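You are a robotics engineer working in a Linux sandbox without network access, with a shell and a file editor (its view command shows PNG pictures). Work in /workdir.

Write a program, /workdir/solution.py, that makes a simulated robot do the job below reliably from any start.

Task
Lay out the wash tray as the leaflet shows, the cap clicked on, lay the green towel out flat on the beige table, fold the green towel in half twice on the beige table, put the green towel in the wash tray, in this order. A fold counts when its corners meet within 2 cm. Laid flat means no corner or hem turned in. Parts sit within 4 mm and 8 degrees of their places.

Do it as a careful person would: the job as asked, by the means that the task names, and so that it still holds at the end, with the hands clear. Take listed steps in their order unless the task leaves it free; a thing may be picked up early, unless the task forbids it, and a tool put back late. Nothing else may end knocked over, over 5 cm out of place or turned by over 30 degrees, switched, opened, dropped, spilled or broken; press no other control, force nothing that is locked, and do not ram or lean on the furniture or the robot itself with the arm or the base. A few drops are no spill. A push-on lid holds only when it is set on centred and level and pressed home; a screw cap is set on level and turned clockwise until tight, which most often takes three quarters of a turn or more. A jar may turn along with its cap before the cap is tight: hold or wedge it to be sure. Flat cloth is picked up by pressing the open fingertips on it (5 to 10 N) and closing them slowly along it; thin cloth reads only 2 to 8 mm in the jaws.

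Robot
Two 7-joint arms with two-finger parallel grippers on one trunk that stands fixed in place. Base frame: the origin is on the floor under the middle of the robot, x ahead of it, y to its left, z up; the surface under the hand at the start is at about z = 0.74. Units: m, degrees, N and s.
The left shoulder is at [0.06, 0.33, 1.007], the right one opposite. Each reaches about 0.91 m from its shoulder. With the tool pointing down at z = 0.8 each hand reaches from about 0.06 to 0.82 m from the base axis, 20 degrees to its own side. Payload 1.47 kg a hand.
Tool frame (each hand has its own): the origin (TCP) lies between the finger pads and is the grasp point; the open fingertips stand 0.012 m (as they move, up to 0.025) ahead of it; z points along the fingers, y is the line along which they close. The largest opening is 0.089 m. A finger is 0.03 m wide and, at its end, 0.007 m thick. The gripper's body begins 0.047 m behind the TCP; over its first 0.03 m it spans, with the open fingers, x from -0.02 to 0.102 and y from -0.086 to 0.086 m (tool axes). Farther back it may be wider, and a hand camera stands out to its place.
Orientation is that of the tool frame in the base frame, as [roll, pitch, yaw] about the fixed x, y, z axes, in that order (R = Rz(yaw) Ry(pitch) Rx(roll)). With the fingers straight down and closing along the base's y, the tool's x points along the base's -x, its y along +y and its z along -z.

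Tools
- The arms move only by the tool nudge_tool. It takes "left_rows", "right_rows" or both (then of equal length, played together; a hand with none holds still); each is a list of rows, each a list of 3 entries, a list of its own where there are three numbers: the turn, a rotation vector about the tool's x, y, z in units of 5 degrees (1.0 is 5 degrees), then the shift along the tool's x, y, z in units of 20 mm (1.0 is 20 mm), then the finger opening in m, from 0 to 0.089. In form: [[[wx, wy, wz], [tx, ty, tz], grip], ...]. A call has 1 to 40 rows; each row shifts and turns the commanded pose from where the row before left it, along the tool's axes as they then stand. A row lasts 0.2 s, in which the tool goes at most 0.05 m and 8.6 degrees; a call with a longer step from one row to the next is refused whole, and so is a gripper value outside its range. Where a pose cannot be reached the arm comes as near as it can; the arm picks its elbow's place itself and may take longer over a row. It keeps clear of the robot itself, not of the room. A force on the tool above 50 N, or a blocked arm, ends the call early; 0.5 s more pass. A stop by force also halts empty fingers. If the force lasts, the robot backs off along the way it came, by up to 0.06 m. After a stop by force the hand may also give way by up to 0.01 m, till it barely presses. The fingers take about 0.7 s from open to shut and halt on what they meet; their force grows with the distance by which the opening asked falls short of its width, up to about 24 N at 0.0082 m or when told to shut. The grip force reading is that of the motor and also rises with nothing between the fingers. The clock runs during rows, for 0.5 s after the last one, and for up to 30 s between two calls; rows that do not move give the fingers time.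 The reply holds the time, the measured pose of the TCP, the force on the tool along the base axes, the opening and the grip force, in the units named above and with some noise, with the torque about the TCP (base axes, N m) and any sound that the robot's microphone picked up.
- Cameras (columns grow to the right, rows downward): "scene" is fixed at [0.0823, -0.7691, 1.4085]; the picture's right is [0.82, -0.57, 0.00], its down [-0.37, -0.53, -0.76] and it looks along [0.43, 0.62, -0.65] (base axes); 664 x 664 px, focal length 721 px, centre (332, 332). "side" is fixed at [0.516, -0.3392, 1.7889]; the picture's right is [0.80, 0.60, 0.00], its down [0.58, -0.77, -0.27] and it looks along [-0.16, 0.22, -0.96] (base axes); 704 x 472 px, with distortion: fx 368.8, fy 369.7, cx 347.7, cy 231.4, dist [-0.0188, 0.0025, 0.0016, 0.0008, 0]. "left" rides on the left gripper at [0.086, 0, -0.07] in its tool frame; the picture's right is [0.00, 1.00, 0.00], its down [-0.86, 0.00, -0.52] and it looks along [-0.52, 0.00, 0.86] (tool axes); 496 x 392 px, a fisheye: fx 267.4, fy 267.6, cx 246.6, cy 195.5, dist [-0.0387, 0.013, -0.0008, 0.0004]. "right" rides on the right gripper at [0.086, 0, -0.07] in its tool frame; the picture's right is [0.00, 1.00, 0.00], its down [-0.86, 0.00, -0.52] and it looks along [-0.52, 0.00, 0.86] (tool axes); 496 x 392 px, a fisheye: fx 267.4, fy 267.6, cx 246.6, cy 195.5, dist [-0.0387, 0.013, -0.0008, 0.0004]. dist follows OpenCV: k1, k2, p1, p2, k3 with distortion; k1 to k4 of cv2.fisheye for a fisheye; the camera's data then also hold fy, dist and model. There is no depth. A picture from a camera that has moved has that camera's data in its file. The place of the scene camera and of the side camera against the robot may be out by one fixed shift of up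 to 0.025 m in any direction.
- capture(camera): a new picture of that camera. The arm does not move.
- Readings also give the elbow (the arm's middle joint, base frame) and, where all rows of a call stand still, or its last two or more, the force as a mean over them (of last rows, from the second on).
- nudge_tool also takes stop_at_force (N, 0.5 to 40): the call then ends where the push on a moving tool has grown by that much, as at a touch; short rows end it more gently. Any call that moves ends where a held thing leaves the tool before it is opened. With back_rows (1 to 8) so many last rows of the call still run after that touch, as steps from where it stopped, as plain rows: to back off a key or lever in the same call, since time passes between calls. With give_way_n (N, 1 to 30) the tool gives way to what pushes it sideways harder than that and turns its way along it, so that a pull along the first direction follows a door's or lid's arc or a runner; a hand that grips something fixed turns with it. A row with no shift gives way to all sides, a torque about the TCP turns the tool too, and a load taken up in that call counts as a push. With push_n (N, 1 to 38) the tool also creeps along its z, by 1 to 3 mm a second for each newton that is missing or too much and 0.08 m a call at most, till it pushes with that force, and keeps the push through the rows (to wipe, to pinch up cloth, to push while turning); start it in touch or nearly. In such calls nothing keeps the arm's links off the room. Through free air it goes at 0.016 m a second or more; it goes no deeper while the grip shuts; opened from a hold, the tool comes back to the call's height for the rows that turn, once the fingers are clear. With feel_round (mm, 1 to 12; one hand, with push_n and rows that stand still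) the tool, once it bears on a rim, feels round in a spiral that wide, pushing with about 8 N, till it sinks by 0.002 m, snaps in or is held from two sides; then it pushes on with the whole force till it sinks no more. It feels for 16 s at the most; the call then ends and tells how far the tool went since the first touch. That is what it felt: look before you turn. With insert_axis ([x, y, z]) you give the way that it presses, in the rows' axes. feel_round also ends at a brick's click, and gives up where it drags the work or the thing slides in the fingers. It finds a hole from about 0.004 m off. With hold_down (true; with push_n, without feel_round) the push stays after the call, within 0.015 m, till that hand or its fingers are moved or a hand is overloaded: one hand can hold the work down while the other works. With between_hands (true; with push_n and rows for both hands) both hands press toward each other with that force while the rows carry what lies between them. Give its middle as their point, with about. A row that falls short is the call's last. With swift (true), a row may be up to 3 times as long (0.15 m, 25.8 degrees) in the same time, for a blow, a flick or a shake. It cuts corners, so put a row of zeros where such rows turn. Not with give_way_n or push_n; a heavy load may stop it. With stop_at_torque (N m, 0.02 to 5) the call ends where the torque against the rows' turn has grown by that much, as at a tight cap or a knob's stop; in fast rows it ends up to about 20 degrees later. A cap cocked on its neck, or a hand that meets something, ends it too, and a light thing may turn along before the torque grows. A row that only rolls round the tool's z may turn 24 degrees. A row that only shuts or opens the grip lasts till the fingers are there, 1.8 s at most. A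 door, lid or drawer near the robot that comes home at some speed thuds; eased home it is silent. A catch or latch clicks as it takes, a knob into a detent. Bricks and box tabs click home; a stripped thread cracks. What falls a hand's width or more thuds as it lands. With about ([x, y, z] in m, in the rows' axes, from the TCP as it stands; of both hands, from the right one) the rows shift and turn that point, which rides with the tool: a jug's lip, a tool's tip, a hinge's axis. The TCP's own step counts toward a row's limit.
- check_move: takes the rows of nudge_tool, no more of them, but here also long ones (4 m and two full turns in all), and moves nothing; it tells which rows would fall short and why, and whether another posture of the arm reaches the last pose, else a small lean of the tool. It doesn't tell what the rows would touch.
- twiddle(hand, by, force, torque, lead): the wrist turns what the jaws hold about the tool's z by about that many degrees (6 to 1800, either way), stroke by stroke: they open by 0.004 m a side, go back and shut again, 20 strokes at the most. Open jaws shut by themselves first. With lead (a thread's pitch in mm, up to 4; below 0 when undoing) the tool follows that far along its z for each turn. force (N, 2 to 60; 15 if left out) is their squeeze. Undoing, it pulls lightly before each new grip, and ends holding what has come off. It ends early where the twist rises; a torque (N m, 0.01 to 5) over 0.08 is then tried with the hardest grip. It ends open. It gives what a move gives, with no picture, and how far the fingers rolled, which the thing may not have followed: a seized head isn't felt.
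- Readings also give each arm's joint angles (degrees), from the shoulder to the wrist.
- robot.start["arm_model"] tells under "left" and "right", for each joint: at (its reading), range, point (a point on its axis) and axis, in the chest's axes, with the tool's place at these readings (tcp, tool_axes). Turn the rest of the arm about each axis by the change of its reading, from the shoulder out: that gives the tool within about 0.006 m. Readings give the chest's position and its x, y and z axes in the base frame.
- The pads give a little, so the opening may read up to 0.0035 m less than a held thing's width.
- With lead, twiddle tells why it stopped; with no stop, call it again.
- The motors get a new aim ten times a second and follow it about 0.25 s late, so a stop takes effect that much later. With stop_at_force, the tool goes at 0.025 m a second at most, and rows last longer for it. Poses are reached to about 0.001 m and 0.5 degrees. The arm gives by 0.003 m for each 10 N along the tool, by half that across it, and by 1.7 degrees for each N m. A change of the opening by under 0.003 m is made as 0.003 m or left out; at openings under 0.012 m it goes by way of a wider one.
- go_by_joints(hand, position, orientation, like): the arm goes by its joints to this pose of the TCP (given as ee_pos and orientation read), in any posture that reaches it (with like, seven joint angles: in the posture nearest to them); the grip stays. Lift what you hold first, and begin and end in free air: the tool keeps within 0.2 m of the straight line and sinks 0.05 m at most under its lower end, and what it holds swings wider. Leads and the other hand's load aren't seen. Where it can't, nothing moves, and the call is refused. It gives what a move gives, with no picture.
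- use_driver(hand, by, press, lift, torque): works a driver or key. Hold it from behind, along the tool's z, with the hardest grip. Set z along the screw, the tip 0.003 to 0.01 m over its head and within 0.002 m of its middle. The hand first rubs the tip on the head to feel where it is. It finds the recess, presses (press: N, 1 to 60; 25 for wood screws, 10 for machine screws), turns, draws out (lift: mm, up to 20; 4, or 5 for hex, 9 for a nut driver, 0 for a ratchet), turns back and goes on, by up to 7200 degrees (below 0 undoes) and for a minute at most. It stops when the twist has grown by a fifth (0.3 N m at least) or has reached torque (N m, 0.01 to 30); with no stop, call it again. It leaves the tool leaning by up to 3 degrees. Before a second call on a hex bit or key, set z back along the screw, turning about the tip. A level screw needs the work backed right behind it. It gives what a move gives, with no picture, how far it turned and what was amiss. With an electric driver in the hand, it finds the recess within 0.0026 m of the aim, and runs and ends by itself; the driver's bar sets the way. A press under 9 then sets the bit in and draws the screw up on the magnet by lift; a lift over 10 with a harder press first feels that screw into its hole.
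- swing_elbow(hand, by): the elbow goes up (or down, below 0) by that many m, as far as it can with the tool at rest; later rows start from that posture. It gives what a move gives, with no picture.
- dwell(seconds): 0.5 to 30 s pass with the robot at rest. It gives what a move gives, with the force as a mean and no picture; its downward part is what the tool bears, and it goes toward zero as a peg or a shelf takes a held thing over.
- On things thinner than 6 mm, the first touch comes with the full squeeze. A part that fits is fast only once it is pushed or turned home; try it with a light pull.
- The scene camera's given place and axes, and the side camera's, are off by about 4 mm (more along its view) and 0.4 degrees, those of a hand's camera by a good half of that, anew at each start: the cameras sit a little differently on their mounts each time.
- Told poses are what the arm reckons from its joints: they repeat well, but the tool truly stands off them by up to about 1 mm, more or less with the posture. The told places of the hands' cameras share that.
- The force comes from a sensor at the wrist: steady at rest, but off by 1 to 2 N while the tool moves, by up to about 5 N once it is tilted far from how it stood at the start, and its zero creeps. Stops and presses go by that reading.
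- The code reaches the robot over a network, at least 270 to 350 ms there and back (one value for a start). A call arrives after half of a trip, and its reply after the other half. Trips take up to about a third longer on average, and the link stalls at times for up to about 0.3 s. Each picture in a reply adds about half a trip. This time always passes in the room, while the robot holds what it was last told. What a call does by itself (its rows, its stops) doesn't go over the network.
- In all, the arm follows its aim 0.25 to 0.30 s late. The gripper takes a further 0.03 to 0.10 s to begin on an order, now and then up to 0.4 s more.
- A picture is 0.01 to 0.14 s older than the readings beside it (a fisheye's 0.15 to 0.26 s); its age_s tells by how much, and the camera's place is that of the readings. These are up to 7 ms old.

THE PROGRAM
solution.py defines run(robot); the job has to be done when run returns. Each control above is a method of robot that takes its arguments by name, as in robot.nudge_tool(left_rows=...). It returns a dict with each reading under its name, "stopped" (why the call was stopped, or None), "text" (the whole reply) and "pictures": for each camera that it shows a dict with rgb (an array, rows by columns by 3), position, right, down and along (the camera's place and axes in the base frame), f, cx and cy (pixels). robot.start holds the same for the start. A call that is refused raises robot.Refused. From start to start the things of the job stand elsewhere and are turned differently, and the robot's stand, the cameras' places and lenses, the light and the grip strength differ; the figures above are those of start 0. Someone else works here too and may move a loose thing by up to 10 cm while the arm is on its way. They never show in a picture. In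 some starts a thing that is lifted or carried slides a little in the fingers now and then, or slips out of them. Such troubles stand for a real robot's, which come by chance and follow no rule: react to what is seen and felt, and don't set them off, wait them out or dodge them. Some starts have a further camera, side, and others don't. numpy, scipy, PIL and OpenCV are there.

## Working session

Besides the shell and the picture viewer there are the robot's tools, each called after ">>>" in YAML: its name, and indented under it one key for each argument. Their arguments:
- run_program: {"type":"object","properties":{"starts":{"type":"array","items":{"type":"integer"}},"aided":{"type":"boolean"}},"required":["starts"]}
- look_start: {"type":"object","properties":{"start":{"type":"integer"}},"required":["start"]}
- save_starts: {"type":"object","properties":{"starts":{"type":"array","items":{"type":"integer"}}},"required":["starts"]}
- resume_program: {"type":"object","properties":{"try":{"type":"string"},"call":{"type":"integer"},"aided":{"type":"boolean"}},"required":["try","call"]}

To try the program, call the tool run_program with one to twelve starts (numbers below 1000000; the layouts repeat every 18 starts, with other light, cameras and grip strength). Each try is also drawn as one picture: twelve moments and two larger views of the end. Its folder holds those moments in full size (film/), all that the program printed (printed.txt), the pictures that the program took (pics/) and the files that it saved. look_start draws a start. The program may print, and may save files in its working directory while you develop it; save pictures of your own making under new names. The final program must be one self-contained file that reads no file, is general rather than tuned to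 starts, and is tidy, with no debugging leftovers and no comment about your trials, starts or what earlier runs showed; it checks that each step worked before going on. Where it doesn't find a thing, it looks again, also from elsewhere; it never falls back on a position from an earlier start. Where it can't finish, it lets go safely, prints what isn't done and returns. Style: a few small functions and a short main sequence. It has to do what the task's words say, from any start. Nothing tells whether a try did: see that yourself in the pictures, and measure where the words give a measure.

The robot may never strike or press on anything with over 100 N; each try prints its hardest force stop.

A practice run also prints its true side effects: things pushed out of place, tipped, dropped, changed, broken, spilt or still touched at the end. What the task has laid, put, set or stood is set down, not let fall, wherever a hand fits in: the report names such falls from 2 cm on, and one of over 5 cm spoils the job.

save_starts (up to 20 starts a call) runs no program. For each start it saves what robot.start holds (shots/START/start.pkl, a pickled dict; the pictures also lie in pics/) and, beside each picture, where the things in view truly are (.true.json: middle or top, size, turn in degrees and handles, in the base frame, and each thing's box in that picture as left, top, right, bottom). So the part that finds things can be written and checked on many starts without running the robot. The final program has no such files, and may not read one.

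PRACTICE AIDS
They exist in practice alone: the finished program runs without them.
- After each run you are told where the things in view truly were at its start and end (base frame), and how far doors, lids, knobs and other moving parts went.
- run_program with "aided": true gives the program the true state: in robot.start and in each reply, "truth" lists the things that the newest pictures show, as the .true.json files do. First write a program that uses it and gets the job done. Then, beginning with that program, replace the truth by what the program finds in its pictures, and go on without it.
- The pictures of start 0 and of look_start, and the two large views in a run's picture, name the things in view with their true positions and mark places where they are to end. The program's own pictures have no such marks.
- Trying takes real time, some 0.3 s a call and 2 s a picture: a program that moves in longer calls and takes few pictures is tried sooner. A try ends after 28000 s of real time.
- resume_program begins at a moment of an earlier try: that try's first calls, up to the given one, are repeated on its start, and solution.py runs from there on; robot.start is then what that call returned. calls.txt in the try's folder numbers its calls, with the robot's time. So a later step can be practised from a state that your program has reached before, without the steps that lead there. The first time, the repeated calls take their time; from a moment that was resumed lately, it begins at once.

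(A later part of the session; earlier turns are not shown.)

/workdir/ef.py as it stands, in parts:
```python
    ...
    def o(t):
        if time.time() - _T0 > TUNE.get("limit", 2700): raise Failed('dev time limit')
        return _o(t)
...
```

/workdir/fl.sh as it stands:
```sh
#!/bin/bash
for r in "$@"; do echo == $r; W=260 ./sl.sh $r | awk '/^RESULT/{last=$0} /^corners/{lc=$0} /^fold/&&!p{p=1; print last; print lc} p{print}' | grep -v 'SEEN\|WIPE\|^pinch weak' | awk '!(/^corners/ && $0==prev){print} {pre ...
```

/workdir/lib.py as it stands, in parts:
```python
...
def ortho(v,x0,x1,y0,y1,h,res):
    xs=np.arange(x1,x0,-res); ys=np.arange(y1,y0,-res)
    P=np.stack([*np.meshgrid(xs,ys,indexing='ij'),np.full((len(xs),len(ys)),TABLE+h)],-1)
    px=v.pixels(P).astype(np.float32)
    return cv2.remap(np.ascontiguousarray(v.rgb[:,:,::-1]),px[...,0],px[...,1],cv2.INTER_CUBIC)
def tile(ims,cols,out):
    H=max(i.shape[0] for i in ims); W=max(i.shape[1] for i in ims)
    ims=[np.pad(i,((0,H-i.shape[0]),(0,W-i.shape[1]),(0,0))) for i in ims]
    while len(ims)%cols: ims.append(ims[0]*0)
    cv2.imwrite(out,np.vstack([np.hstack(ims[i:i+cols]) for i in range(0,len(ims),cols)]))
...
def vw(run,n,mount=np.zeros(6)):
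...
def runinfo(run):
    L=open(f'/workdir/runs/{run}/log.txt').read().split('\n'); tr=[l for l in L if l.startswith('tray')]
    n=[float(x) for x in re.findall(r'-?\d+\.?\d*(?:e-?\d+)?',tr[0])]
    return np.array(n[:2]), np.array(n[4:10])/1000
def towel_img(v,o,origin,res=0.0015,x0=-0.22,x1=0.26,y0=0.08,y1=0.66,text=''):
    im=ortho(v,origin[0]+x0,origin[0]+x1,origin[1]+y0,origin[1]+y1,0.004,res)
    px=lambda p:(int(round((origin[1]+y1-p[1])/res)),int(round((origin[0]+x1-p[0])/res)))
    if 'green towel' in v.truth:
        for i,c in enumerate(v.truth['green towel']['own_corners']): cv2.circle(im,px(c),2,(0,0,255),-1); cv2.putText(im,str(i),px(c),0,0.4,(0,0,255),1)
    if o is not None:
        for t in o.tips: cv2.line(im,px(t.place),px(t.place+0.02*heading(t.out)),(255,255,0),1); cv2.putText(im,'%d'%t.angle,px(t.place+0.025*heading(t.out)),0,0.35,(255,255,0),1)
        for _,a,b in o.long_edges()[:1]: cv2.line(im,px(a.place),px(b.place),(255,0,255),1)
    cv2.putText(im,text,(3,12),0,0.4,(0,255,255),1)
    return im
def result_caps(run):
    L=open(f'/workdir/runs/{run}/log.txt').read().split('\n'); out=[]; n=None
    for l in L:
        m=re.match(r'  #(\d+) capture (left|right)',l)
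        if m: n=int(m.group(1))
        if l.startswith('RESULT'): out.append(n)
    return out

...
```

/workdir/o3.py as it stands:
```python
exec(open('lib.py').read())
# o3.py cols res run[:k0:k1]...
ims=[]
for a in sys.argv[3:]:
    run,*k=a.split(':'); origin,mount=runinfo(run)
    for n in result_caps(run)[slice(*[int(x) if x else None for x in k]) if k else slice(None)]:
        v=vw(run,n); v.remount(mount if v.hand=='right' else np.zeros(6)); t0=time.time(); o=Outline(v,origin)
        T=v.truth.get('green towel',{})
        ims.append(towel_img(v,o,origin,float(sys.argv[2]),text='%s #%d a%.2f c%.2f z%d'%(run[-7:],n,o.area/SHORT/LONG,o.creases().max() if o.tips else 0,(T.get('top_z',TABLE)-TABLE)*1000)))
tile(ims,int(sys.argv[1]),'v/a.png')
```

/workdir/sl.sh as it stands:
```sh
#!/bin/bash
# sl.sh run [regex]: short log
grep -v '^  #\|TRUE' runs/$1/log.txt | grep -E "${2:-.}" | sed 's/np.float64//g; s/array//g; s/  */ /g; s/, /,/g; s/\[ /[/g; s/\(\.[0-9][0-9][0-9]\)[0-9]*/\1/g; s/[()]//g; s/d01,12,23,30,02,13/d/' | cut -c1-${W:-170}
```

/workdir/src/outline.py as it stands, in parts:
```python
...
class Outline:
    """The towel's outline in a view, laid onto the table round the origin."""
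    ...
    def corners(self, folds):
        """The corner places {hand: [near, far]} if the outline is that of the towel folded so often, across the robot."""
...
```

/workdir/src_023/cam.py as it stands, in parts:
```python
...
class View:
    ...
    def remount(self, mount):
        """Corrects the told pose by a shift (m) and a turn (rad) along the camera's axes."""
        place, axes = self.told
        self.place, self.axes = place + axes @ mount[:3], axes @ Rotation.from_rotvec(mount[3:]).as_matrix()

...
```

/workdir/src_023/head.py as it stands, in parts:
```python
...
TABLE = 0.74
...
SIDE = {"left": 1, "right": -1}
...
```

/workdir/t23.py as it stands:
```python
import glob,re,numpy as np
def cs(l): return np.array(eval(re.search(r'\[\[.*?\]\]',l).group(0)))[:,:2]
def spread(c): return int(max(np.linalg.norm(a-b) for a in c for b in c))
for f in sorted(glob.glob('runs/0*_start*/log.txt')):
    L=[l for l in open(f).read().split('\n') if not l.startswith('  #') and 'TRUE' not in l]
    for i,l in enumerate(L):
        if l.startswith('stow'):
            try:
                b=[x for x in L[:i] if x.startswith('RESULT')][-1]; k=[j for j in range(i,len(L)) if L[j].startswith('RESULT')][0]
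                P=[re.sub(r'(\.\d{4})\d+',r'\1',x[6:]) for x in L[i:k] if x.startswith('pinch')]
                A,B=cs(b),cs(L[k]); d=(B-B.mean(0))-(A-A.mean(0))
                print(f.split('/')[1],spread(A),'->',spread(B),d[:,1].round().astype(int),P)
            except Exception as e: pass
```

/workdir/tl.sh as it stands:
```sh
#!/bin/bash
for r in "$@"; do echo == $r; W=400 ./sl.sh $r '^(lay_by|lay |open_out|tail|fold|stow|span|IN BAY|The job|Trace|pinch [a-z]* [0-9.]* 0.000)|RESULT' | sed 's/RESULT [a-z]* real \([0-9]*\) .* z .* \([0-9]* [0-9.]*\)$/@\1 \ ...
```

>>> run_program:
  starts: [50,52,55,59,58,66]
  aided: true

```text
start 50: the program ran to its end; ended at 800 s after 372 calls; force stops 0; side effects: none; picture: runs/024_start50/film.png
truly, at the start (base frame, m): white soap dish middle [0.539, -0.11, 0.749], turned -116.0 degrees; pink soap middle [0.402, -0.113, 0.753], turned 111.0 degrees; orange hand scrubber middle [0.678, 0.038, 0.755], turned -28.0 degrees; yellow lotion bottle middle [0.557, 0.069, 0.793], turned -67.0 degrees; white push cap middle [0.756, 0.035, 0.751], turned 168.0 degrees; green towel middle [0.325, 0.017, 0.764], its own corners [[0.311, 0.0, 0.743], [0.271, -0.085, 0.749], [0.298, 0.132, 0.743], [0.43, -0.02, 0.748]], 24% lying open; beige table top [0.547, 0.183, 0.74], turned 90.0 degrees; wash tray top [0.351, -0.39, 0.746], turned 90.0 degrees; pink fridge bottle middle [0.445, 0.26, 0.815], turned 90.0 degrees; pink fridge bottle middle [0.54, 0.26, 0.815], turned 90.0 degrees; steel brush cup middle [0.35, 0.25, 0.77], turned -90.0 degrees; pink fridge bottle middle [0.54, 0.35, 0.815], turned 90.0 degrees; small yellow funnel middle [0.445, 0.35, 0.775], turned 90.0 degrees; short bottle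 brush middle [0.272, 0.295, 0.806], turned -90.0 degrees; small yellow funnel middle [0.35, 0.34, 0.775], turned 90.0 degrees; wash tray middle [0.395, -0.39, 0.754], turned -90.0 degrees
truly, at the end (base frame, m): white soap dish middle [0.501, -0.304, 0.769], turned -90.0 degrees; pink soap middle [0.502, -0.305, 0.777], turned 91.0 degrees; orange hand scrubber middle [0.502, -0.398, 0.773], turned -90.0 degrees; yellow lotion bottle middle [0.502, -0.48, 0.801], turned -85.0 degrees; white push cap middle [0.502, -0.48, 0.853], turned -103.0 degrees; green towel middle [0.342, -0.378, 0.759], its own corners [[0.282, -0.281, 0.763], [0.283, -0.297, 0.768], [0.276, -0.275, 0.749], [0.281, -0.282, 0.756]], 25% lying open; beige table top [0.547, 0.183, 0.74], turned 90.0 degrees; wash tray top [0.352, -0.39, 0.746], turned 90.0 degrees; pink fridge bottle middle [0.445, 0.26, 0.815], turned 90.0 degrees; black funnel peg middle [0.295, 0.425, 0.795], turned -90.0 degrees; pink fridge bottle middle [0.54, 0.35, 0.815], turned 90.0 degrees; black funnel peg middle [0.295, 0.48, 0.795], turned -90.0 degrees; small yellow funnel middle [0.35, 0.34, 0.775], turned 90.0 degrees; short bottle brush middle [0.272, 0.295, 0.806], turned -90.0 degrees; white bottle peg middle [0.295, 0.54, 0.803], turned -90.0 degrees; small yellow funnel middle [0.445, 0.35, 0.775], turned 90.0 degrees

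start 52: the program ran to its end; ended at 1000 s after 426 calls; force stops 0; side effects: none; picture: runs/024_start52/film.png
truly, at the start (base frame, m): white soap dish middle [0.442, -0.108, 0.749], turned -32.0 degrees; pink soap middle [0.567, -0.047, 0.753], turned 43.0 degrees; orange hand scrubber middle [0.739, 0.038, 0.755], turned -80.0 degrees; yellow lotion bottle middle [0.502, 0.183, 0.793], turned 4.0 degrees; white push cap middle [0.67, 0.219, 0.751], turned -155.0 degrees; green towel middle [0.352, 0.04, 0.766], its own corners [[0.343, 0.029, 0.743], [0.275, -0.041, 0.75], [0.377, 0.127, 0.743], [0.444, -0.034, 0.743]], 23% lying open; beige table top [0.547, 0.183, 0.74], turned 90.0 degrees; wash tray top [0.351, -0.39, 0.746], turned 90.0 degrees; pink fridge bottle middle [0.54, 0.26, 0.815], turned 90.0 degrees; pink fridge bottle middle [0.445, 0.26, 0.815], turned 90.0 degrees; pink fridge bottle middle [0.54, 0.35, 0.815], turned 90.0 degrees; steel brush cup middle [0.35, 0.25, 0.77], turned -90.0 degrees; small yellow funnel middle [0.445, 0.35, 0.775], turned 90.0 degrees; small yellow funnel middle [0.35, 0.34, 0.775], turned 90.0 degrees; short bottle brush middle [0.272, 0.295, 0.806], turned -90.0 degrees; black funnel peg middle [0.295, 0.425, 0.795], turned -90.0 degrees
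truly, at the end (base frame, m): white soap dish middle [0.501, -0.306, 0.769], turned -90.0 degrees; pink soap middle [0.501, -0.307, 0.777], turned 90.0 degrees; orange hand scrubber middle [0.503, -0.4, 0.773], turned 90.0 degrees; yellow lotion bottle middle [0.502, -0.481, 0.801], turned -92.0 degrees; white push cap middle [0.502, -0.481, 0.853], turned -137.0 degrees; green towel middle [0.364, -0.007, 0.747], its own corners [[0.285, 0.187, 0.746], [0.296, 0.184, 0.759], [0.325, -0.2, 0.749], [0.296, -0.209, 0.743]], 54% lying open; beige table top [0.547, 0.183, 0.74], turned 90.0 degrees; wash tray top [0.351, -0.39, 0.746], turned 90.0 degrees; pink fridge bottle middle [0.445, 0.26, 0.815], turned 90.0 degrees; black funnel peg middle [0.295, 0.425, 0.795], turned -90.0 degrees; pink fridge bottle middle [0.54, 0.35, 0.815], turned 90.0 degrees; black funnel peg middle [0.295, 0.48, 0.795], turned -90.0 degrees; small yellow funnel middle [0.35, 0.34, 0.775], turned 90.0 degrees; short bottle brush middle [0.272, 0.295, 0.806], turned -90.0 degrees; white bottle peg middle [0.295, 0.54, 0.803], turned -90.0 degrees; small yellow funnel middle [0.445, 0.35, 0.775], turned 90.0 degrees

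start 55: the program ran to its end; ended at 911 s after 412 calls; force stops 0; side effects: none; picture: runs/024_start55/film.png
truly, at the start (base frame, m): white soap dish middle [0.642, 0.023, 0.749], turned 74.0 degrees; pink soap middle [0.459, -0.102, 0.753], turned 81.0 degrees; orange hand scrubber middle [0.56, 0.141, 0.755], turned -57.0 degrees; yellow lotion bottle middle [0.648, 0.251, 0.793], turned 127.0 degrees; white push cap middle [0.715, 0.157, 0.751], turned 91.0 degrees; green towel middle [0.351, 0.096, 0.763], its own corners [[0.359, 0.08, 0.743], [0.294, -0.009, 0.751], [0.319, 0.169, 0.762], [0.471, 0.053, 0.743]], 25% lying open; beige table top [0.547, 0.233, 0.74], turned 90.0 degrees; wash tray top [0.351, -0.34, 0.746], turned 90.0 degrees; pink fridge bottle middle [0.445, 0.31, 0.815], turned 90.0 degrees; pink fridge bottle middle [0.54, 0.31, 0.815], turned 90.0 degrees; wash tray middle [0.395, -0.34, 0.754], turned -90.0 degrees; pink fridge bottle middle [0.54, 0.4, 0.815], turned 90.0 degrees; steel brush cup middle [0.35, 0.3, 0.77], turned -90.0 degrees; small yellow funnel middle [0.445, 0.4, 0.775], turned 90.0 degrees; short bottle brush middle [0.272, 0.345, 0.806], turned -90.0 degrees; small yellow funnel middle [0.35, 0.39, 0.775], turned 90.0 degrees
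truly, at the end (base frame, m): white soap dish middle [0.502, -0.254, 0.769], turned 90.0 degrees; pink soap middle [0.503, -0.256, 0.777], turned 90.0 degrees; orange hand scrubber middle [0.503, -0.348, 0.773], turned -89.0 degrees; yellow lotion bottle middle [0.504, -0.43, 0.801], turned -90.0 degrees; white push cap middle [0.504, -0.43, 0.853], turned -122.0 degrees; green towel middle [0.344, 0.078, 0.755], its own corners [[0.281, 0.171, 0.743], [0.288, 0.177, 0.751], [0.284, 0.177, 0.757], [0.285, 0.164, 0.766]], 24% lying open; beige table top [0.547, 0.233, 0.74], turned 90.0 degrees; wash tray top [0.352, -0.341, 0.746], turned 91.0 degrees; pink fridge bottle middle [0.445, 0.31, 0.815], turned 90.0 degrees; pink fridge bottle middle [0.54, 0.4, 0.815], turned 90.0 degrees; black funnel peg middle [0.295, 0.475, 0.795], turned -90.0 degrees; short bottle brush middle [0.272, 0.345, 0.806], turned -90.0 degrees; small yellow funnel middle [0.35, 0.39, 0.775], turned 90.0 degrees; pink fridge bottle middle [0.54, 0.31, 0.815], turned 90.0 degrees; steel brush cup middle [0.349, 0.309, 0.77], turned -91.0 degrees; small yellow funnel middle [0.445, 0.4, 0.775], turned 90.0 degrees

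start 59: the program ran to its end; ended at 918 s after 403 calls; force stops 0; side effects: none; picture: runs/024_start59/film.png
truly, at the start (base frame, m): white soap dish middle [0.514, -0.004, 0.749], turned 155.0 degrees; pink soap middle [0.809, 0.14, 0.753], turned -98.0 degrees; orange hand scrubber middle [0.633, -0.015, 0.755], turned -154.0 degrees; yellow lotion bottle middle [0.67, 0.114, 0.793], turned 104.0 degrees; white push cap middle [0.659, 0.302, 0.751], turned 119.0 degrees; green towel middle [0.511, 0.214, 0.764], its own corners [[0.502, 0.199, 0.743], [0.429, 0.133, 0.751], [0.525, 0.322, 0.743], [0.598, 0.139, 0.747]], 24% lying open; beige table top [0.647, 0.333, 0.74], turned 90.0 degrees; wash tray top [0.451, -0.24, 0.746], turned 90.0 degrees; pink fridge bottle middle [0.545, 0.41, 0.815], turned 90.0 degrees; steel brush cup middle [0.45, 0.4, 0.77], turned -90.0 degrees; short bottle brush middle [0.372, 0.445, 0.806], turned -90.0 degrees; pink fridge bottle middle [0.64, 0.41, 0.815], turned 90.0 degrees; small yellow funnel middle [0.45, 0.49, 0.775], turned 90.0 degrees; small yellow funnel middle [0.545, 0.5, 0.775], turned 90.0 degrees; pink fridge bottle middle [0.64, 0.5, 0.815], turned 90.0 degrees; wash tray middle [0.495, -0.24, 0.754], turned -90.0 degrees
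truly, at the end (base frame, m): white soap dish middle [0.602, -0.154, 0.769], turned 91.0 degrees; pink soap middle [0.603, -0.155, 0.777], turned -89.0 degrees; orange hand scrubber middle [0.605, -0.247, 0.773], turned -89.0 degrees; yellow lotion bottle middle [0.604, -0.33, 0.801], turned -87.0 degrees; white push cap middle [0.604, -0.33, 0.853], turned -100.0 degrees; green towel middle [0.449, -0.23, 0.76], its own corners [[0.376, -0.141, 0.749], [0.384, -0.138, 0.756], [0.381, -0.137, 0.762], [0.379, -0.149, 0.772]], 25% lying open; beige table top [0.647, 0.333, 0.74], turned 90.0 degrees; wash tray top [0.453, -0.241, 0.746], turned 91.0 degrees; short bottle brush middle [0.372, 0.445, 0.806], turned -90.0 degrees; pink fridge bottle middle [0.545, 0.41, 0.815], turned 90.0 degrees; steel brush cup middle [0.45, 0.4, 0.77], turned -90.0 degrees; small yellow funnel middle [0.45, 0.49, 0.775], turned 90.0 degrees; black funnel peg middle [0.395, 0.575, 0.795], turned -90.0 degrees; pink fridge bottle middle [0.64, 0.41, 0.815], turned 90.0 degrees; black funnel peg middle [0.395, 0.63, 0.795], turned -90.0 degrees; small yellow funnel middle [0.545, 0.5, 0.775], turned 90.0 degrees

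start 58: the program ran to its end; ended at 854 s after 374 calls; force stops 0; side effects: none; picture: runs/024_start58/film.png
truly, at the start (base frame, m): white soap dish middle [0.57, -0.219, 0.749], turned 161.0 degrees; pink soap middle [0.862, -0.022, 0.753], turned -93.0 degrees; orange hand scrubber middle [0.654, 0.01, 0.755], turned -104.0 degrees; yellow lotion bottle middle [0.757, 0.058, 0.793], turned 47.0 degrees; white push cap middle [0.711, -0.078, 0.751], turned -62.0 degrees; green towel middle [0.445, -0.024, 0.761], its own corners [[0.448, -0.047, 0.743], [0.383, -0.134, 0.751], [0.428, 0.036, 0.743], [0.564, -0.083, 0.749]], 27% lying open; beige table top [0.647, 0.133, 0.74], turned 90.0 degrees; wash tray top [0.451, -0.44, 0.746], turned 90.0 degrees; pink fridge bottle middle [0.545, 0.21, 0.815], turned 90.0 degrees; steel brush cup middle [0.45, 0.2, 0.77], turned -90.0 degrees; pink fridge bottle middle [0.64, 0.21, 0.815], turned 90.0 degrees; short bottle brush middle [0.372, 0.245, 0.806], turned -90.0 degrees; small yellow funnel middle [0.45, 0.29, 0.775], turned 90.0 degrees; pink fridge bottle middle [0.64, 0.3, 0.815], turned 90.0 degrees; small yellow funnel middle [0.545, 0.3, 0.775], turned 90.0 degrees; black funnel peg middle [0.395, 0.375, 0.795], turned -90.0 degrees
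truly, at the end (base frame, m): white soap dish middle [0.602, -0.355, 0.769], turned 90.0 degrees; pink soap middle [0.601, -0.355, 0.777], turned -89.0 degrees; orange hand scrubber middle [0.604, -0.448, 0.773], turned -90.0 degrees; yellow lotion bottle middle [0.603, -0.529, 0.801], turned -89.0 degrees; white push cap middle [0.603, -0.529, 0.853], turned -47.0 degrees; green towel middle [0.419, -0.02, 0.754], its own corners [[0.394, 0.091, 0.754], [0.386, 0.078, 0.759], [0.407, 0.091, 0.743], [0.386, 0.09, 0.743]], 25% lying open; beige table top [0.647, 0.133, 0.74], turned 90.0 degrees; wash tray top [0.452, -0.44, 0.746], turned 90.0 degrees; black funnel peg middle [0.395, 0.375, 0.795], turned -90.0 degrees; black funnel peg middle [0.395, 0.43, 0.795], turned -90.0 degrees; white bottle peg middle [0.395, 0.49, 0.803], turned -90.0 degrees; white bottle peg middle [0.395, 0.555, 0.803], turned -90.0 degrees; short bottle brush middle [0.372, 0.245, 0.806], turned -90.0 degrees; peg strip middle [0.395, 0.5, 0.75], turned -90.0 degrees; small yellow funnel middle [0.45, 0.29, 0.775], turned 90.0 degrees; pink fridge bottle middle [0.545, 0.21, 0.815], turned 90.0 degrees

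start 66: the program ran to its end; ended at 894 s after 399 calls; force stops 0; side effects: none; picture: runs/024_start66/film.png
truly, at the start (base frame, m): white soap dish middle [0.538, 0.004, 0.749], turned -165.0 degrees; pink soap middle [0.68, 0.042, 0.753], turned -38.0 degrees; orange hand scrubber middle [0.556, 0.261, 0.755], turned 130.0 degrees; yellow lotion bottle middle [0.675, 0.171, 0.793], turned 89.0 degrees; white push cap middle [0.758, 0.26, 0.751], turned 71.0 degrees; green towel middle [0.426, 0.104, 0.764], its own corners [[0.425, 0.089, 0.743], [0.364, 0.004, 0.754], [0.385, 0.215, 0.743], [0.53, 0.055, 0.747]], 25% lying open; beige table top [0.598, 0.282, 0.74], turned 90.0 degrees; wash tray top [0.401, -0.29, 0.746], turned 90.0 degrees; pink fridge bottle middle [0.495, 0.36, 0.815], turned 90.0 degrees; steel brush cup middle [0.4, 0.35, 0.77], turned -90.0 degrees; pink fridge bottle middle [0.59, 0.36, 0.815], turned 90.0 degrees; short bottle brush middle [0.322, 0.395, 0.806], turned -90.0 degrees; small yellow funnel middle [0.4, 0.44, 0.775], turned 90.0 degrees; pink fridge bottle middle [0.59, 0.45, 0.815], turned 90.0 degrees; small yellow funnel middle [0.495, 0.45, 0.775], turned 90.0 degrees; wash tray middle [0.445, -0.29, 0.754], turned -90.0 degrees
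truly, at the end (base frame, m): white soap dish middle [0.551, -0.205, 0.769], turned -90.0 degrees; pink soap middle [0.551, -0.206, 0.777], turned -90.0 degrees; orange hand scrubber middle [0.554, -0.298, 0.773], turned 90.0 degrees; yellow lotion bottle middle [0.553, -0.38, 0.801], turned -85.0 degrees; white push cap middle [0.553, -0.38, 0.853], turned 77.0 degrees; green towel middle [0.395, -0.284, 0.76], its own corners [[0.325, -0.187, 0.749], [0.335, -0.186, 0.756], [0.338, -0.183, 0.762], [0.334, -0.198, 0.769]], 25% lying open; beige table top [0.598, 0.282, 0.74], turned 90.0 degrees; wash tray top [0.402, -0.291, 0.746], turned 90.0 degrees; pink fridge bottle middle [0.495, 0.36, 0.815], turned 90.0 degrees; short bottle brush middle [0.322, 0.395, 0.806], turned -90.0 degrees; steel brush cup middle [0.4, 0.35, 0.77], turned -90.0 degrees; small yellow funnel middle [0.4, 0.44, 0.775], turned 90.0 degrees; black funnel peg middle [0.345, 0.525, 0.795], turned -90.0 degrees; pink fridge bottle middle [0.59, 0.36, 0.815], turned 90.0 degrees; pink fridge bottle middle [0.59, 0.45, 0.815], turned 90.0 degrees; black funnel peg middle [0.345, 0.58, 0.795], turned -90.0 degrees
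```

```bash
cd /workdir; ./tl.sh $(ls runs | grep ^024); python3 t23.py | grep ^024 | cut -c1-200; ./fl.sh $(ls runs | grep ^024) | grep -v '^stow\|^pinch right 0.0[678]' | cut -c1-170 | awk '/^==/{n=0} n++<16'
```

```text
== 024_start50

555 76 .24 | oo left [-.097 .519] 61 0,66 | tail [-.034 .204] 85 -105 -1 .358 | span .457 | lay -1 .452 .06 | 
808 26 .57 | lay_by [[-.083,.162],[.147,.482]] [35,1.0,54] | span .370 | lay 1.0 .365 .06 | 
1021 21 .96 | lay_by [[-.089,.190],[-.119,.586]] [4.349,-1.0,94] | span .362 | lay -1.0 .357 .06 | 
1184 9 .98 | fold {'right': 0,-89,'left': 30,90} | 
1327 18 .52 | fold {'left': 46,-177} | 
1433 43 .27 | stow .086 12 | 
1519 42 .25 | stow .06 22 | 
1599 40 .26 | stow .086 20 | 
1676 39 .25 | stow .072 12 | 
1761 39 .25 | stow .072 20 | 
1830 39 .25 | stow 0,-173 | 
2098 47 .25 | IN BAY False | 
== 024_start52

655 84 .23 | oo left [-.125 .351] 66 0,-127 | tail [-.052 .272] 77 -109 1 .288 | 
857 60 .28 | oo right [-.054 .274] 77 0,-111 | tail [-.094 .501] 105 117 1 .312 | span .399 | lay 1 .394 .06 | 
1149 23 .6 | lay_by [[-.077,.268 ],[.068,.625]] [] | lay_by [[-.077,.268 ],[.149,.597]] [206,-1.0,55] | span .333 | lay -1.0 .328 .06 | 
1320 34 .56 | lay_by [[.163,.238],[-.03 ,.595]] [35,1.0,118] | span .397 | lay 1.0 .392 .06 | 
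1523 39 .72 | lay_by [[-.095,.274],[.068,.635]] [] | oo left [-.095 .274] 90 0,-156 | tail [-.068 .256] 94 -95 -1 .304 | 
1692 44 .32 | oo right [-.065 .250] 87 0,-92 | tail [-.080 .397 ] 88 124 -1 .208 | 
1908 60 .23 | oo right [-.084 .399] 92 0,123 | tail [-.038 .54 ] 49 90 -1 .351 | span .458 | lay -1 .453 .06 | 
2334 30 .55 | lay_by [[-.072,.150],[.154,.479 ]] [68,1.0,55] | span .363 | lay 1.0 .358 .06 | 
2511 22 .95 | lay_by [[.154,.183],[.156,.573]] [7.831,1.0,89] | span .346 | lay 1.0 .341 .06 | 
2692 12 .98 | fold {'right': 0,-91,'left': 7.5,88} | The job is not finished: dev time limit. | 
== 024_start55

687 76 .25 | oo left [-.105 .335] 72 0,-104 | tail [-.118 .311 ] 89 -136 1 .255 | 
920 64 .34 | oo right [-.121 .314] 92 0,-137 | tail [-.120 .541] 87 121 1 .355 | span .458 | lay 1 .453 .06 | 
1143 32 .55 | lay_by [[.127,.149 ],[-.093,.470]] [81,-1.0,124] | span .373 | lay -1.0 .368 .06 | 
1302 10 .98 | lay_by [[.177,.196],[.175,.596]] [45,1.0,90] | span .336 | lay 1.0 .331 .06 | 
1456 8 1.0 | fold {'right': 0,-90,'left': 45,89} | 
1573 22 .53 | fold {'left': 0,-180} | 
1666 47 .27 | stow .086 12 | 
1747 46 .26 | stow .06 22 | 
1819 45 .25 | stow .086 20 | 
1962 45 .24 | stow .072 12 | 
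2082 45 .26 | stow .072 20 | 
2200 45 .24 | The job is not finished: cycles ended. | 
== 024_start58

635 63 .27 | oo left [.065 .358] 51 35,-22 | tail [-.094 .198] 89 -93 1 .362 | span .460 | lay 1 .455 .06 | 
946 31 .53 | lay_by [[.115,.170],[-.105,.480]] [35,-1.0,125] | span .360 | lay -1.0 .355 .06 | 
1148 7 .96 | lay_by [[.118,.179],[.147,.573]] [11,1.0,85] | span .362 | lay 1.0 .357 .06 | 
1332 12 .99 | fold {'right': 0,-95,'left': 7.5,84} | 
1521 20 .51 | fold {'left': 0,-182} | 
1638 47 .26 | stow .06 22 | 
1722 44 .26 | stow .086 20 | 
1803 40 .25 | stow .072 12 | 
1947 41 .25 | stow .072 20 | 
2074 41 .25 | stow .086 12 | 
2200 44 .25 | The job is not finished: cycles ended. | 
== 024_start59

606 80 .24 | oo left [-.069 .378] 72 0,-125 | tail [-.086 .256] 84 -106 1 .304 | 
802 50 .35 | oo right [-.079 .250] 67 0,-101 | tail [-.009 .503] 89 66 1 .324 | span .442 | lay 1 .437 .06 | 
1213 30 .55 | lay_by [[.115,.172],[-.111,.481]] [36,-1.0,126] | span .348 | lay -1.0 .343 .06 | 
1372 30 .9 | lay_by [[.103,.164],[.149,.558 ]] [6.675,1.0,83] | span .365 | lay 1.0 .360 .06 | 
1562 10 1.0 | fold {'right': 0,-92,'left': 30,87} | 
1717 24 .53 | fold {'left': 9.023,-180} | 
1804 47 .28 | stow .086 12 | 
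1916 44 .27 | stow .06 22 | 
2034 40 .26 | stow .086 20 | 
2132 41 .26 | stow .072 12 | 
2237 43 .27 | stow .072 20 | 
2323 45 .26 | stow 0,-187 | 
2457 51 .25 | IN BAY False | 
== 024_start66

638 73 .25 | oo left [-.082 .296] 72 0,-111 | tail [-.172 .300] 79 -102 1 .273 | 
849 58 .33 | oo right [-.175 .298] 85 0,-110 | tail [-.129 .491] 84 102 1 .304 | span .433 | lay 1 .428 .06 | 
1173 39 .58 | lay_by [[.133,.166],[-.127,.445]] [43,-1.0,133] | span .363 | lay -1.0 .358 .06 | 
1338 19 .97 | lay_by [[.115,.161],[.139 ,.552]] [3.436,1.0,86] | span .363 | lay 1.0 .358 .06 | 
1510 11 1.0 | fold {'right': 0,-91,'left': 30,88} | 
1651 21 .51 | fold {'left': 22,-181} | 
1746 44 .27 | stow .072 20 | 
1817 44 .26 | stow .086 12 | 
1959 44 .26 | stow .06 22 | 
2076 45 .26 | stow .086 20 | 
2191 43 .26 | stow .072 12 | 
2294 44 .26 | stow 0,-191 | 
2406 50 .25 | IN BAY True | 
024_start50 14 -> 13 [-2 -2  2  2] ['right 0.086 0.0164 23.6 0.0345']
024_start50 13 -> 13 [ 0 -2  0  2] ['right 0.06 0.0137 19.8 0.0340']
024_start50 13 -> 12 [-1  0  0  0] ['right 0.086 0.0147 24.2 0.0339']
024_start50 12 -> 11 [-1  0  0  1] ['right 0.072 0.0151 22.0 0.0343']
024_start50 11 -> 13 [ 1 -1  1  0] ['right 0.072 0.0151 21.8 0.0340']
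024_start50 13 -> 23 [-2 -6  8  0] ['right 0.072 0.0147 27.4 0.0343', 'right 0.086 0.0164 20.7 0.0352']
024_start55 14 -> 13 [ 2  2 -2 -2] ['right 0.086 0.0155 21.4 0.0349']
024_start55 13 -> 13 [0 0 0 0] ['right 0.06 0.0148 20.1 0.0327']
024_start55 13 -> 11 [ 1  0 -1  1] ['right 0.086 0.0169 23.4 0.0329']
024_start55 11 -> 14 [ 1  1  1 -2] ['right 0.072 0.0151 19.9 0.0363']
024_start55 14 -> 13 [ 0  0 -1  0] ['right 0.072 0.014 22.2 0.0361']
024_start58 19 -> 20 [-1 -4  2  3] ['right 0.06 0.0156 20.5 0.0332']
024_start58 20 -> 20 [-3  0  1  2] ['right 0.086 0.016 18.7 0.0340']
024_start58 20 -> 21 [-1  1 -1  0] ['right 0.072 0.014 28.0 0.0349']
024_start58 21 -> 23 [ 0 -1  0  1] ['right 0.072 0.016 20.0 0.0345']
024_start58 23 -> 24 [0 0 0 0] ['right 0.086 0.0176 23.5 0.0354']
024_start59 12 -> 12 [ 0  0 -1  1] ['right 0.086 0.0163 20.7 0.0343']
024_start59 12 -> 12 [0 0 0 1] ['right 0.06 0.0141 27.3 0.0359']
024_start59 12 -> 12 [ 2  1 -1 -1] ['right 0.086 0.0163 20.5 0.0343']
024_start59 12 -> 13 [ 0  0  0 -2] ['right 0.072 0.0156 20.7 0.0378']
024_start59 13 -> 15 [0 0 0 0] ['right 0.072 0.0152 18.2 0.0338']
024_start59 15 -> 12 [ 4  1  0 -6] ['right 0.072 0.0173 19.2 0.0375']
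024_start66 17 -> 18 [ 0  1  0 -1] ['right 0.072 0.0164 23.8 0.0344']
024_start66 18 -> 17 [1 0 0 0] ['right 0.086 0.0164 23.4 0.0352']
024_start66 17 -> 17 [ 5  3 -2 -5] ['right 0.06 0.0127 18.8 0.0334']
024_start66 17 -> 14 [ 0  1 -2  1] ['right 0.086 0.0144 19.7 0.0332']
024_start66 14 -> 15 [0 0 0 0] ['right 0.072 0.016 20.2 0.0362']
024_start66 15 -> 15 [ 0 -1  1 -1] ['right 0.072 0.016 21.1 0.0362']
== 024_start50
R 1184 [[180,187],[-94,180],[-112,570],[160,584]] z [6,4,3,3]
corners 0 3 [[0.277,0.278],[0.400,0.404],1.032] [84,5,87,4,86,6,88,4]
fold {'right': 0,-89,'left': 30,90}
pinch right 0.046 0.004 28 0.028
pinch left 0.046 0.004 27 0.028
 PINCHED [[139,186,3],[-90,178,4],[-106,573,3],[133,574,3]] top 19 {'l': [122,549,29],'r': [139,204,29]}
 ARC [[-50,188,17],[-89,178,4],[-110,572,3],[-36,567,15]] top 32 {'l': [-58,551,44],'r': [-51,205,43]}
R 1327 [[-97,189],[-89,178],[-110,572],[-106,573]] z [16,3,3,12]
corners 1 2 [[0.138,0.142 ],[0.403,0.416],0.539] [92,5,89,5,90,6,85,3]
fold {'left': 46,-177}
pinch left 0.052 0.007 23 0.030
 PINCHED [[-89,193,33],[-66,185,3],[-110,566,3],[-106,567,12]] top 41 {'l': [-36,217,30]}
 ARC [[-109,541,64],[-84,513,27],[-113,577,3],[-109,579,12]] top 69 {'l': [-49,543,55]}
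R 1433 [[-113,589],[-104,578],[-113,577],[-109,579]] z [16,22,3,9]
corners 2 5 [[0.140,0.144],[0.217,0.213],0.290] [90,2,87,4,89,3,90,5]
== 024_start52
R 2692 [[-104,578],[163,572],[168,187],[-100,181]] z [6,3,3,3]
corners 0 0 [[0.269,0.270],[0.403,0.393 ],1.021] [92,2,86,4,90,4,95,5]
fold {'right': 0,-91,'left': 7.5,88}
pinch right 0.046 0.003 21 0.027
pinch left 0.046 0.005 27 0.028
 PINCHED [[-102,577,7],[128,572,7],[129,193,2],[-98,181,3]] top 25 {'l': [128,550,28],'r': [130,202,28]}
 ARC [[-110,578,7],[-59,579,21],[-57,198,9],[-99,182,3]] top 38 {'l': [-60,557,42],'r': [-56,206,43]}
The job is not finished: dev time limit.
END real 2817
== 024_start55
R 1456 [[-117,585],[157,588],[158,197],[-118,187]] z [3,3,7,4]
corners 0 1 [[0.276,0.278],[0.404,0.396],1.042] [89,4,85,4,86,3,95,1]
fold {'right': 0,-90,'left': 45,89}
pinch right 0.046 0.004 28 0.028
pinch left 0.046 0.004 28 0.028
 PINCHED [[-112,586,3],[129,582,3],[119,201,18],[-115,188,4]] top 22 {'l': [116,543,28],'r': [119,217,29]}
 ARC [[-114,585,3],[-50,591,19],[-77,202,32],[-114,188,4]] top 37 {'l': [-62,551,44],'r': [-77,218,43]}
R 1573 [[-112,585],[-104,592],[-118,197],[-115,187]] z [3,17,10,3]
corners 1 0 [[0.130,0.133],[0.409,0.414],0.543] [93,4,84,7,89,7,84,6]
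fold {'left': 0,-180}
pinch left 0.052 0.007 17 0.030
 PINCHED [[-114,579,3],[-105,586,17],[-111,202,29],[-96,197,3]] top 43 {'l': [-55,226,30]}
 ARC [[-116,588,3],[-108,594,16],[-114,545,65],[-101,528,31]] top 67 {'l': [-53,553,57]}
R 1666 [[-116,587],[-109,595],[-117,601],[-113,589]] z [3,10,16,26]
corners 2 1 [[0.130,0.146],[0.217,0.211],0.294] [93,1,96,7,86,5,94,3]
== 024_start58
R 1332 [[123,176],[-149,188],[-126,586],[145,563]] z [3,3,3,5]
corners 0 -3 [[0.273,0.272],[0.403,0.400],1.029] [92,3,88,5,89,4,83,5]
fold {'right': 0,-95,'left': 7.5,84}
pinch right 0.046 0.004 28 0.028
pinch left 0.046 0.004 28 0.030
 PINCHED [[80,179,2],[-149,192,3],[-119,589,3],[119,562,3]] top 19 {'l': [104,549,31],'r': [82,195,29]}
 ARC [[-102,196,18],[-149,193,4],[-124,589,3],[-68,584,14]] top 34 {'l': [-86,566,42],'r': [-102,212,45]}
R 1521 [[-150,201],[-148,193],[-119,590],[-138,585]] z [18,4,3,3]
corners 1 -2 [[0.139,0.139],[0.402,0.417],0.537] [92,5,82,5,90,5,84,4]
fold {'left': 0,-182}
pinch left 0.052 0.008 14 0.030
 PINCHED [[-142,205,34],[-126,196,3],[-122,584,3],[-140,579,3]] top 37 {'l': [-90,225,31]}
 ARC [[-136,554,61],[-118,524,28],[-122,594,3],[-141,590,3]] top 64 {'l': [-77,552,54]}
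R 1638 [[-136,602],[-133,587],[-122,594],[-141,590]] z [14,20,3,3]
corners 2 0 [[0.140,0.144],[0.209,0.211],0.293] [96,2,89,3,84,7,92,5]
== 024_start59
R 1562 [[-146,584],[129,575],[126,186],[-149,185]] z [3,3,10,3]
corners 0 0 [[0.278,0.281],[0.404,0.400],1.040] [86,5,90,3,87,4,79,6]
fold {'right': 0,-92,'left': 30,87}
pinch right 0.046 0.006 12 0.028
pinch left 0.046 0.005 27 0.028
 PINCHED [[-141,584,3],[104,569,4],[90,190,9],[-145,185,3]] top 21 {'l': [90,541,28],'r': [91,201,28]}
 ARC [[-145,584,3],[-78,585,20],[-105,200,23],[-143,185,3]] top 36 {'l': [-92,556,42],'r': [-106,212,43]}
R 1717 [[-145,584],[-134,590],[-149,201],[-143,185]] z [3,19,9,3]
corners 1 0 [[0.130,0.129],[0.411,0.419],0.546] [91,7,85,6,89,9,83,3]
fold {'left': 9.023,-180}
pinch left 0.052 0.008 15 0.030
 PINCHED [[-146,579,3],[-134,586,19],[-146,212,33],[-125,193,3]] top 45 {'l': [-82,221,30]}
 ARC [[-148,586,3],[-137,593,17],[-145,566,57],[-132,532,30]] top 65 {'l': [-79,555,55]}
R 1804 [[-148,586],[-138,593],[-145,598],[-143,591]] z [3,9,15,25]
corners 2 1 [[0.138,0.147],[0.216,0.211],0.293] [88,5,93,5,86,5,97,3]
== 024_start66
R 1510 [[-147,584],[128,575],[123,187],[-148,187]] z [3,3,11,6]
corners 0 0 [[0.277,0.275],[0.401,0.392],1.035] [90,2,82,6,93,3,95,1]
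fold {'right': 0,-91,'left': 30,88}
pinch right 0.046 0.004 27 0.028
pinch left 0.046 0.006 14 0.028
 PINCHED [[-141,586,3],[100,572,7],[84,186,6],[-146,188,6]] top 23 {'l': [88,542,28],'r': [85,209,29]}
 ARC [[-143,585,3],[-79,586,23],[-105,192,20],[-147,189,6]] top 39 {'l': [-91,556,44],'r': [-105,215,44]}
R 1651 [[-144,585],[-133,588],[-149,192],[-147,189]] z [3,19,11,5]
corners 1 -1 [[0.132,0.141],[0.408,0.419],0.543] [90,7,86,6,89,4,82,6]
fold {'left': 22,-181}
pinch left 0.052 0.013 17 0.030
 PINCHED [[-145,580,3],[-134,583,19],[-144,207,35],[-133,207,33]] top 36 {'l': [-89,220,31]}
 ARC [[-147,583,3],[-137,586,11],[-138,550,58],[-126,545,59]] top 63 {'l': [-80,550,57]}
R 1746 [[-147,583],[-137,586],[-136,597],[-135,585]] z [3,9,16,22]
corners 2 -2 [[0.137,0.147],[0.211,0.211],0.288] [95,5,90,2,85,5,93,2]
```

```bash
cd /workdir; awk '/^fold/{p=1} p' runs/024_start52/log.txt | grep -v '^     TRUE' | cut -c1-200 | sed 's/q\[[^]]*\]//g' | head -40; grep -h -E '^pinch (right|left) 0.046' runs/02[2-4]*/log.txt | awk '{printf "%s/%s ", $4*1000, $5} END{print ""}'
```

```text
fold {'right': (0, np.float64(-91.55849775823086)), 'left': (7.5, np.float64(88.44150224176914))}
  #408 961.3 (4.4) go_by  r [0.5426, -0.1893, 1.0094] F[-0.5, 0.2, 0.0] g88.8/0  
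  #409 963.2 (2.3) nudge  r [0.5434, -0.1891, 0.8014] F[-0.1, 0.4, 0.1] g45.6/0  
  #410 966.0 (6.3) nudge {'stop_at_force': 5} r [0.5435, -0.1892, 0.7654] F[-0.5, -0.2, 1.6] g45.6/0  STOP
  #411 968.1 (8.8) nudge {'push_n': 7} r [0.5281, -0.1882, 0.7669] F[1.6, -0.3, 5.8] g5.6/4  
  #412 969.7 (8.3) nudge  r [0.5242, -0.1884, 0.7674] F[1.1, 0.5, 3.5] g3.2/22  
pinch right 0.046 0.0032 21.5 0.02739999999999998
  #413 972.5 (12.4) go_by  l [0.5399, 0.1583, 1.0096] F[0.0, 0.0, -0.5] g45.6/0  
  #414 974.6 (7.7) nudge  l [0.5412, 0.1593, 0.8003] F[0.1, 0.1, -0.4] g45.6/0  
  #415 977.3 (10.9) nudge {'stop_at_force': 5} l [0.542, 0.1589, 0.7659] F[-0.1, -0.3, 1.7] g45.6/0  STOP
  #416 979.4 (8.8) nudge {'push_n': 7} l [0.5269, 0.1587, 0.7679] F[1.7, 0.0, 6.3] g10.3/6  
  #417 981.2 (8.5) nudge  l [0.5221, 0.1593, 0.7681] F[-0.3, -0.2, 5.1] g5.3/27  
pinch left 0.046 0.0053 27.2 0.028100000000000014
   PINCHED [[-102, 577, 7], [128, 572, 7], [129, 193, 2], [-98, 181, 3]] top 25 {'l': [128, 550, 28], 'r': [130, 202, 28]}
  #418 985.7 (24.6) nudge  l [0.3343, 0.1659, 0.7821] F[-0.1, -0.3, -0.4] g4.8/28  r [0.3381, -0.185, 0.7834] F[0.0, 0.2, -0.2] g2.9/21  
   ARC [[-110, 578, 7], [-59, 579, 21], [-57, 198, 9], [-99, 182, 3]] top 38 {'l': [-60, 557, 42], 'r': [-56, 206, 43]}
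  #419 987.2 (5.4) nudge  l [0.3085, 0.1665, 0.7861] F[0.0, -0.2, -0.6] g60.4/0  r [0.3105, -0.184, 0.7867] F[0.0, -0.3, 0.4] g60.0/0  
   WIPE [[-110, 578, 6], [-99, 575, 19], [-70, 191, 9], [-99, 182, 3]] top 26 {'l': [-86, 557, 46], 'r': [-84, 207, 47]}
  #420 988.5 (1.6) nudge  l [0.2942, 0.1669, 0.793] F[-0.3, -0.3, -0.3] g60.4/0  r [0.2965, -0.1833, 0.7927] F[-0.6, -0.3, -0.3] g60.0/0  
   WIPE [[-110, 578, 6], [-99, 575, 19], [-70, 191, 9], [-99, 182, 3]] top 26 {'l': [-100, 558, 53], 'r': [-98, 207, 53]}
  #421 989.8 (1.5) nudge  l [0.2735, 0.1676, 0.8004] F[-0.4, -0.2, -0.4] g60.4/0  r [0.2765, -0.1835, 0.7999] F[-0.2, 0.2, -0.4] g60.0/0  
   WIPE [[-110, 578, 6], [-99, 575, 19], [-70, 191, 9], [-99, 182, 3]] top 26 {'l': [-121, 558, 60], 'r': [-118, 207, 60]}
  #422 991.5 (1.8) nudge  l [0.2741, 0.1676, 0.9604] F[-0.3, -0.2, -0.6] g60.4/0  r [0.2759, -0.1836, 0.9598] F[-0.6, -0.2, -0.4] g60.0/0  
The job is not finished: dev time limit.
  #423 992.8 (1.2) nudge  l [0.2745, 0.167, 1.0105] F[0.2, -0.2, -0.7] g60.4/0  
  #424 995.9 (2.8) go_by  l [0.3595, 0.4002, 1.1008] F[-0.2, -0.4, -0.2] g60.4/0  
  #425 997.2 (1.3) nudge  r [0.2758, -0.1834, 1.0102] F[-0.3, 0.2, -0.7] g60.0/0  
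  #426 1000.2 (6.1) go_by  r [0.3603, -0.4002, 1.0998] F[0.0, 0.3, -0.3] g60.0/0  
END real 2817
6.1/12.0 7.6/18.1 4.3/27.7 8.6/20.9 4.7/28.0 4.7/28.1 4/27.7 4.7/28.0 4.7/28.0 5.3/18.3 4.7/27.8 4/28.4 9.1/21.5 4.8/22.0 6.5/15.0 6.7/10.6 5.5/14.3 5.3/16.1 7.3/20.4 5.6/17.5 4.8/28.5 4.8/27.5 5.8/18.6 8.3/12.9 4.7/24.8 4.7/24.5 4.7/22.8 6.5/6.1 4.8/27.6 14.4/17.0 4.3/28.0 4.3/28.2 11.5/25.5 4.3/28.6 6.5/15.7 6/15.5 6.7/14.6 3.6/28.1 5.3/16.9 4.3/27.6 5.2/19.6 5.2/27.9 3.9/22.1 6.4/12.0 4.8/21.9 4.8/22.0 6/9.7 7.3/13.1 6.7/13.4 4.3/27.3 4.9/28.0 4/27.7 4.8/27.8 8.9/27.3 5.3/27.8 4.8/27.6 4.3/27.6 4.8/27.9 5.3/28.0 4.8/27.7 6.5/15.3 4.8/27.9 4.8/27.8 4.8/28.8 4.4/28.1 4.8/27.9 4.8/18.9 4.3/27.7 6.7/15.1 4.8/28.0 4.3/28.1 5.3/27.7 3.2/21.5 5.3/27.2 4.3/28.0 3.2/28.3 4.3/27.4 4.3/28.0 4.3/28.5 5.2/19.0 4.8/28.1 4.4/27.4 4.8/28.4 4.4/28.1 4.7/28.1 9.1/25.4 4.4/28.2 6.1/12.5 5.1/27.2 6/16.6 4.4/28.0 4.4/28.2 4.8/27.9 6/14.1 
```

```bash
cd /workdir; python3 o3.py 5 0.0016 024_start52 && echo ok
```

```text
ok
```

View /workdir/v/a.png

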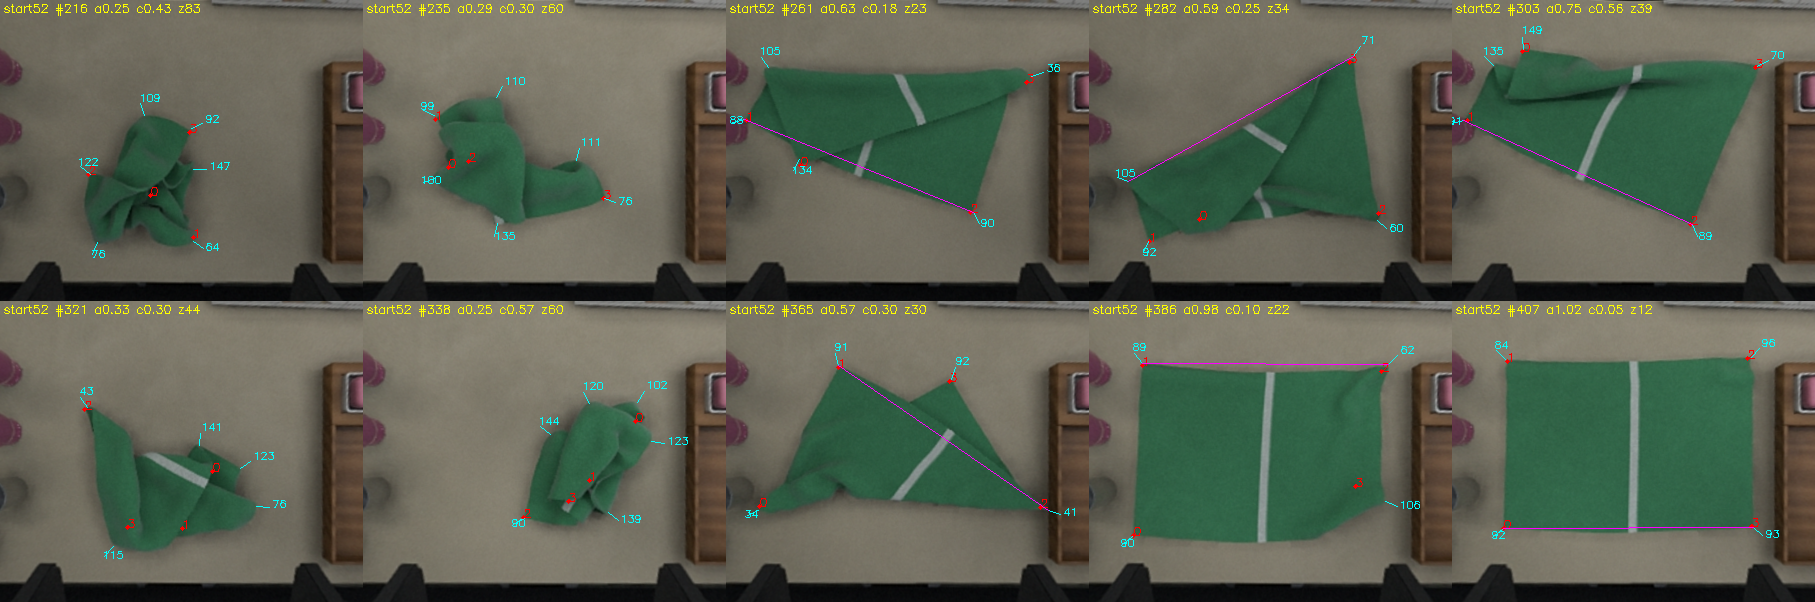

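```bash
cd /workdir; cat > t24.py <<'E'
exec(open('lib.py').read())
note=lambda *a:None
ims=[]; folds=int(sys.argv[1])
for run in sys.argv[2:]:
    origin,mount=runinfo(run)
    for n in result_caps(run):
        v=vw(run,n); v.remount(mount); o=Outline(v,origin)
        c=o.tips and o.corners(folds)
        if not c: continue
        C=np.array(v.truth['green towel']['own_corners'])
        for hand in (SIDE if folds==1 else ['left']):
            p=c[hand][0]; r=0.0006; x0,x1,y0,y1=p[0]-0.025,p[0]+0.085,p[1]-0.055-0.025*SIDE[hand],p[1]+0.055-0.025*SIDE[hand]
            im=ortho(v,x0,x1,y0,y1,0.008,r)[...,1].astype(float); m=np.median(im); im=np.clip(128+(im/m-1)*400,0,255).astype(np.uint8); im=cv2.cvtColor(im,cv2.COLOR_GRAY2BGR)
            for k in C: cv2.circle(im,(int((y1-k[1])/r),int((x1-k[0])/r)),3,(0,0,255) if k[2]-TABLE>0.0075 else (255,200,0),-1)
            cv2.putText(im,run[:3]+run[-3:]+hand[0],(2,12),0,0.4,(0,255,255),1); ims.append(im)
        break
tile(ims,8,'v/c.png')
E
python3 t24.py 1 019_start24 022_start33 022_start35 022_start38 022_start44 023_start39 023_start43 023_start46 024_start50 024_start55 024_start58 024_start59 024_start66 017_start4 018_start1 018_start10 && echo ok
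```

```text
ok
```

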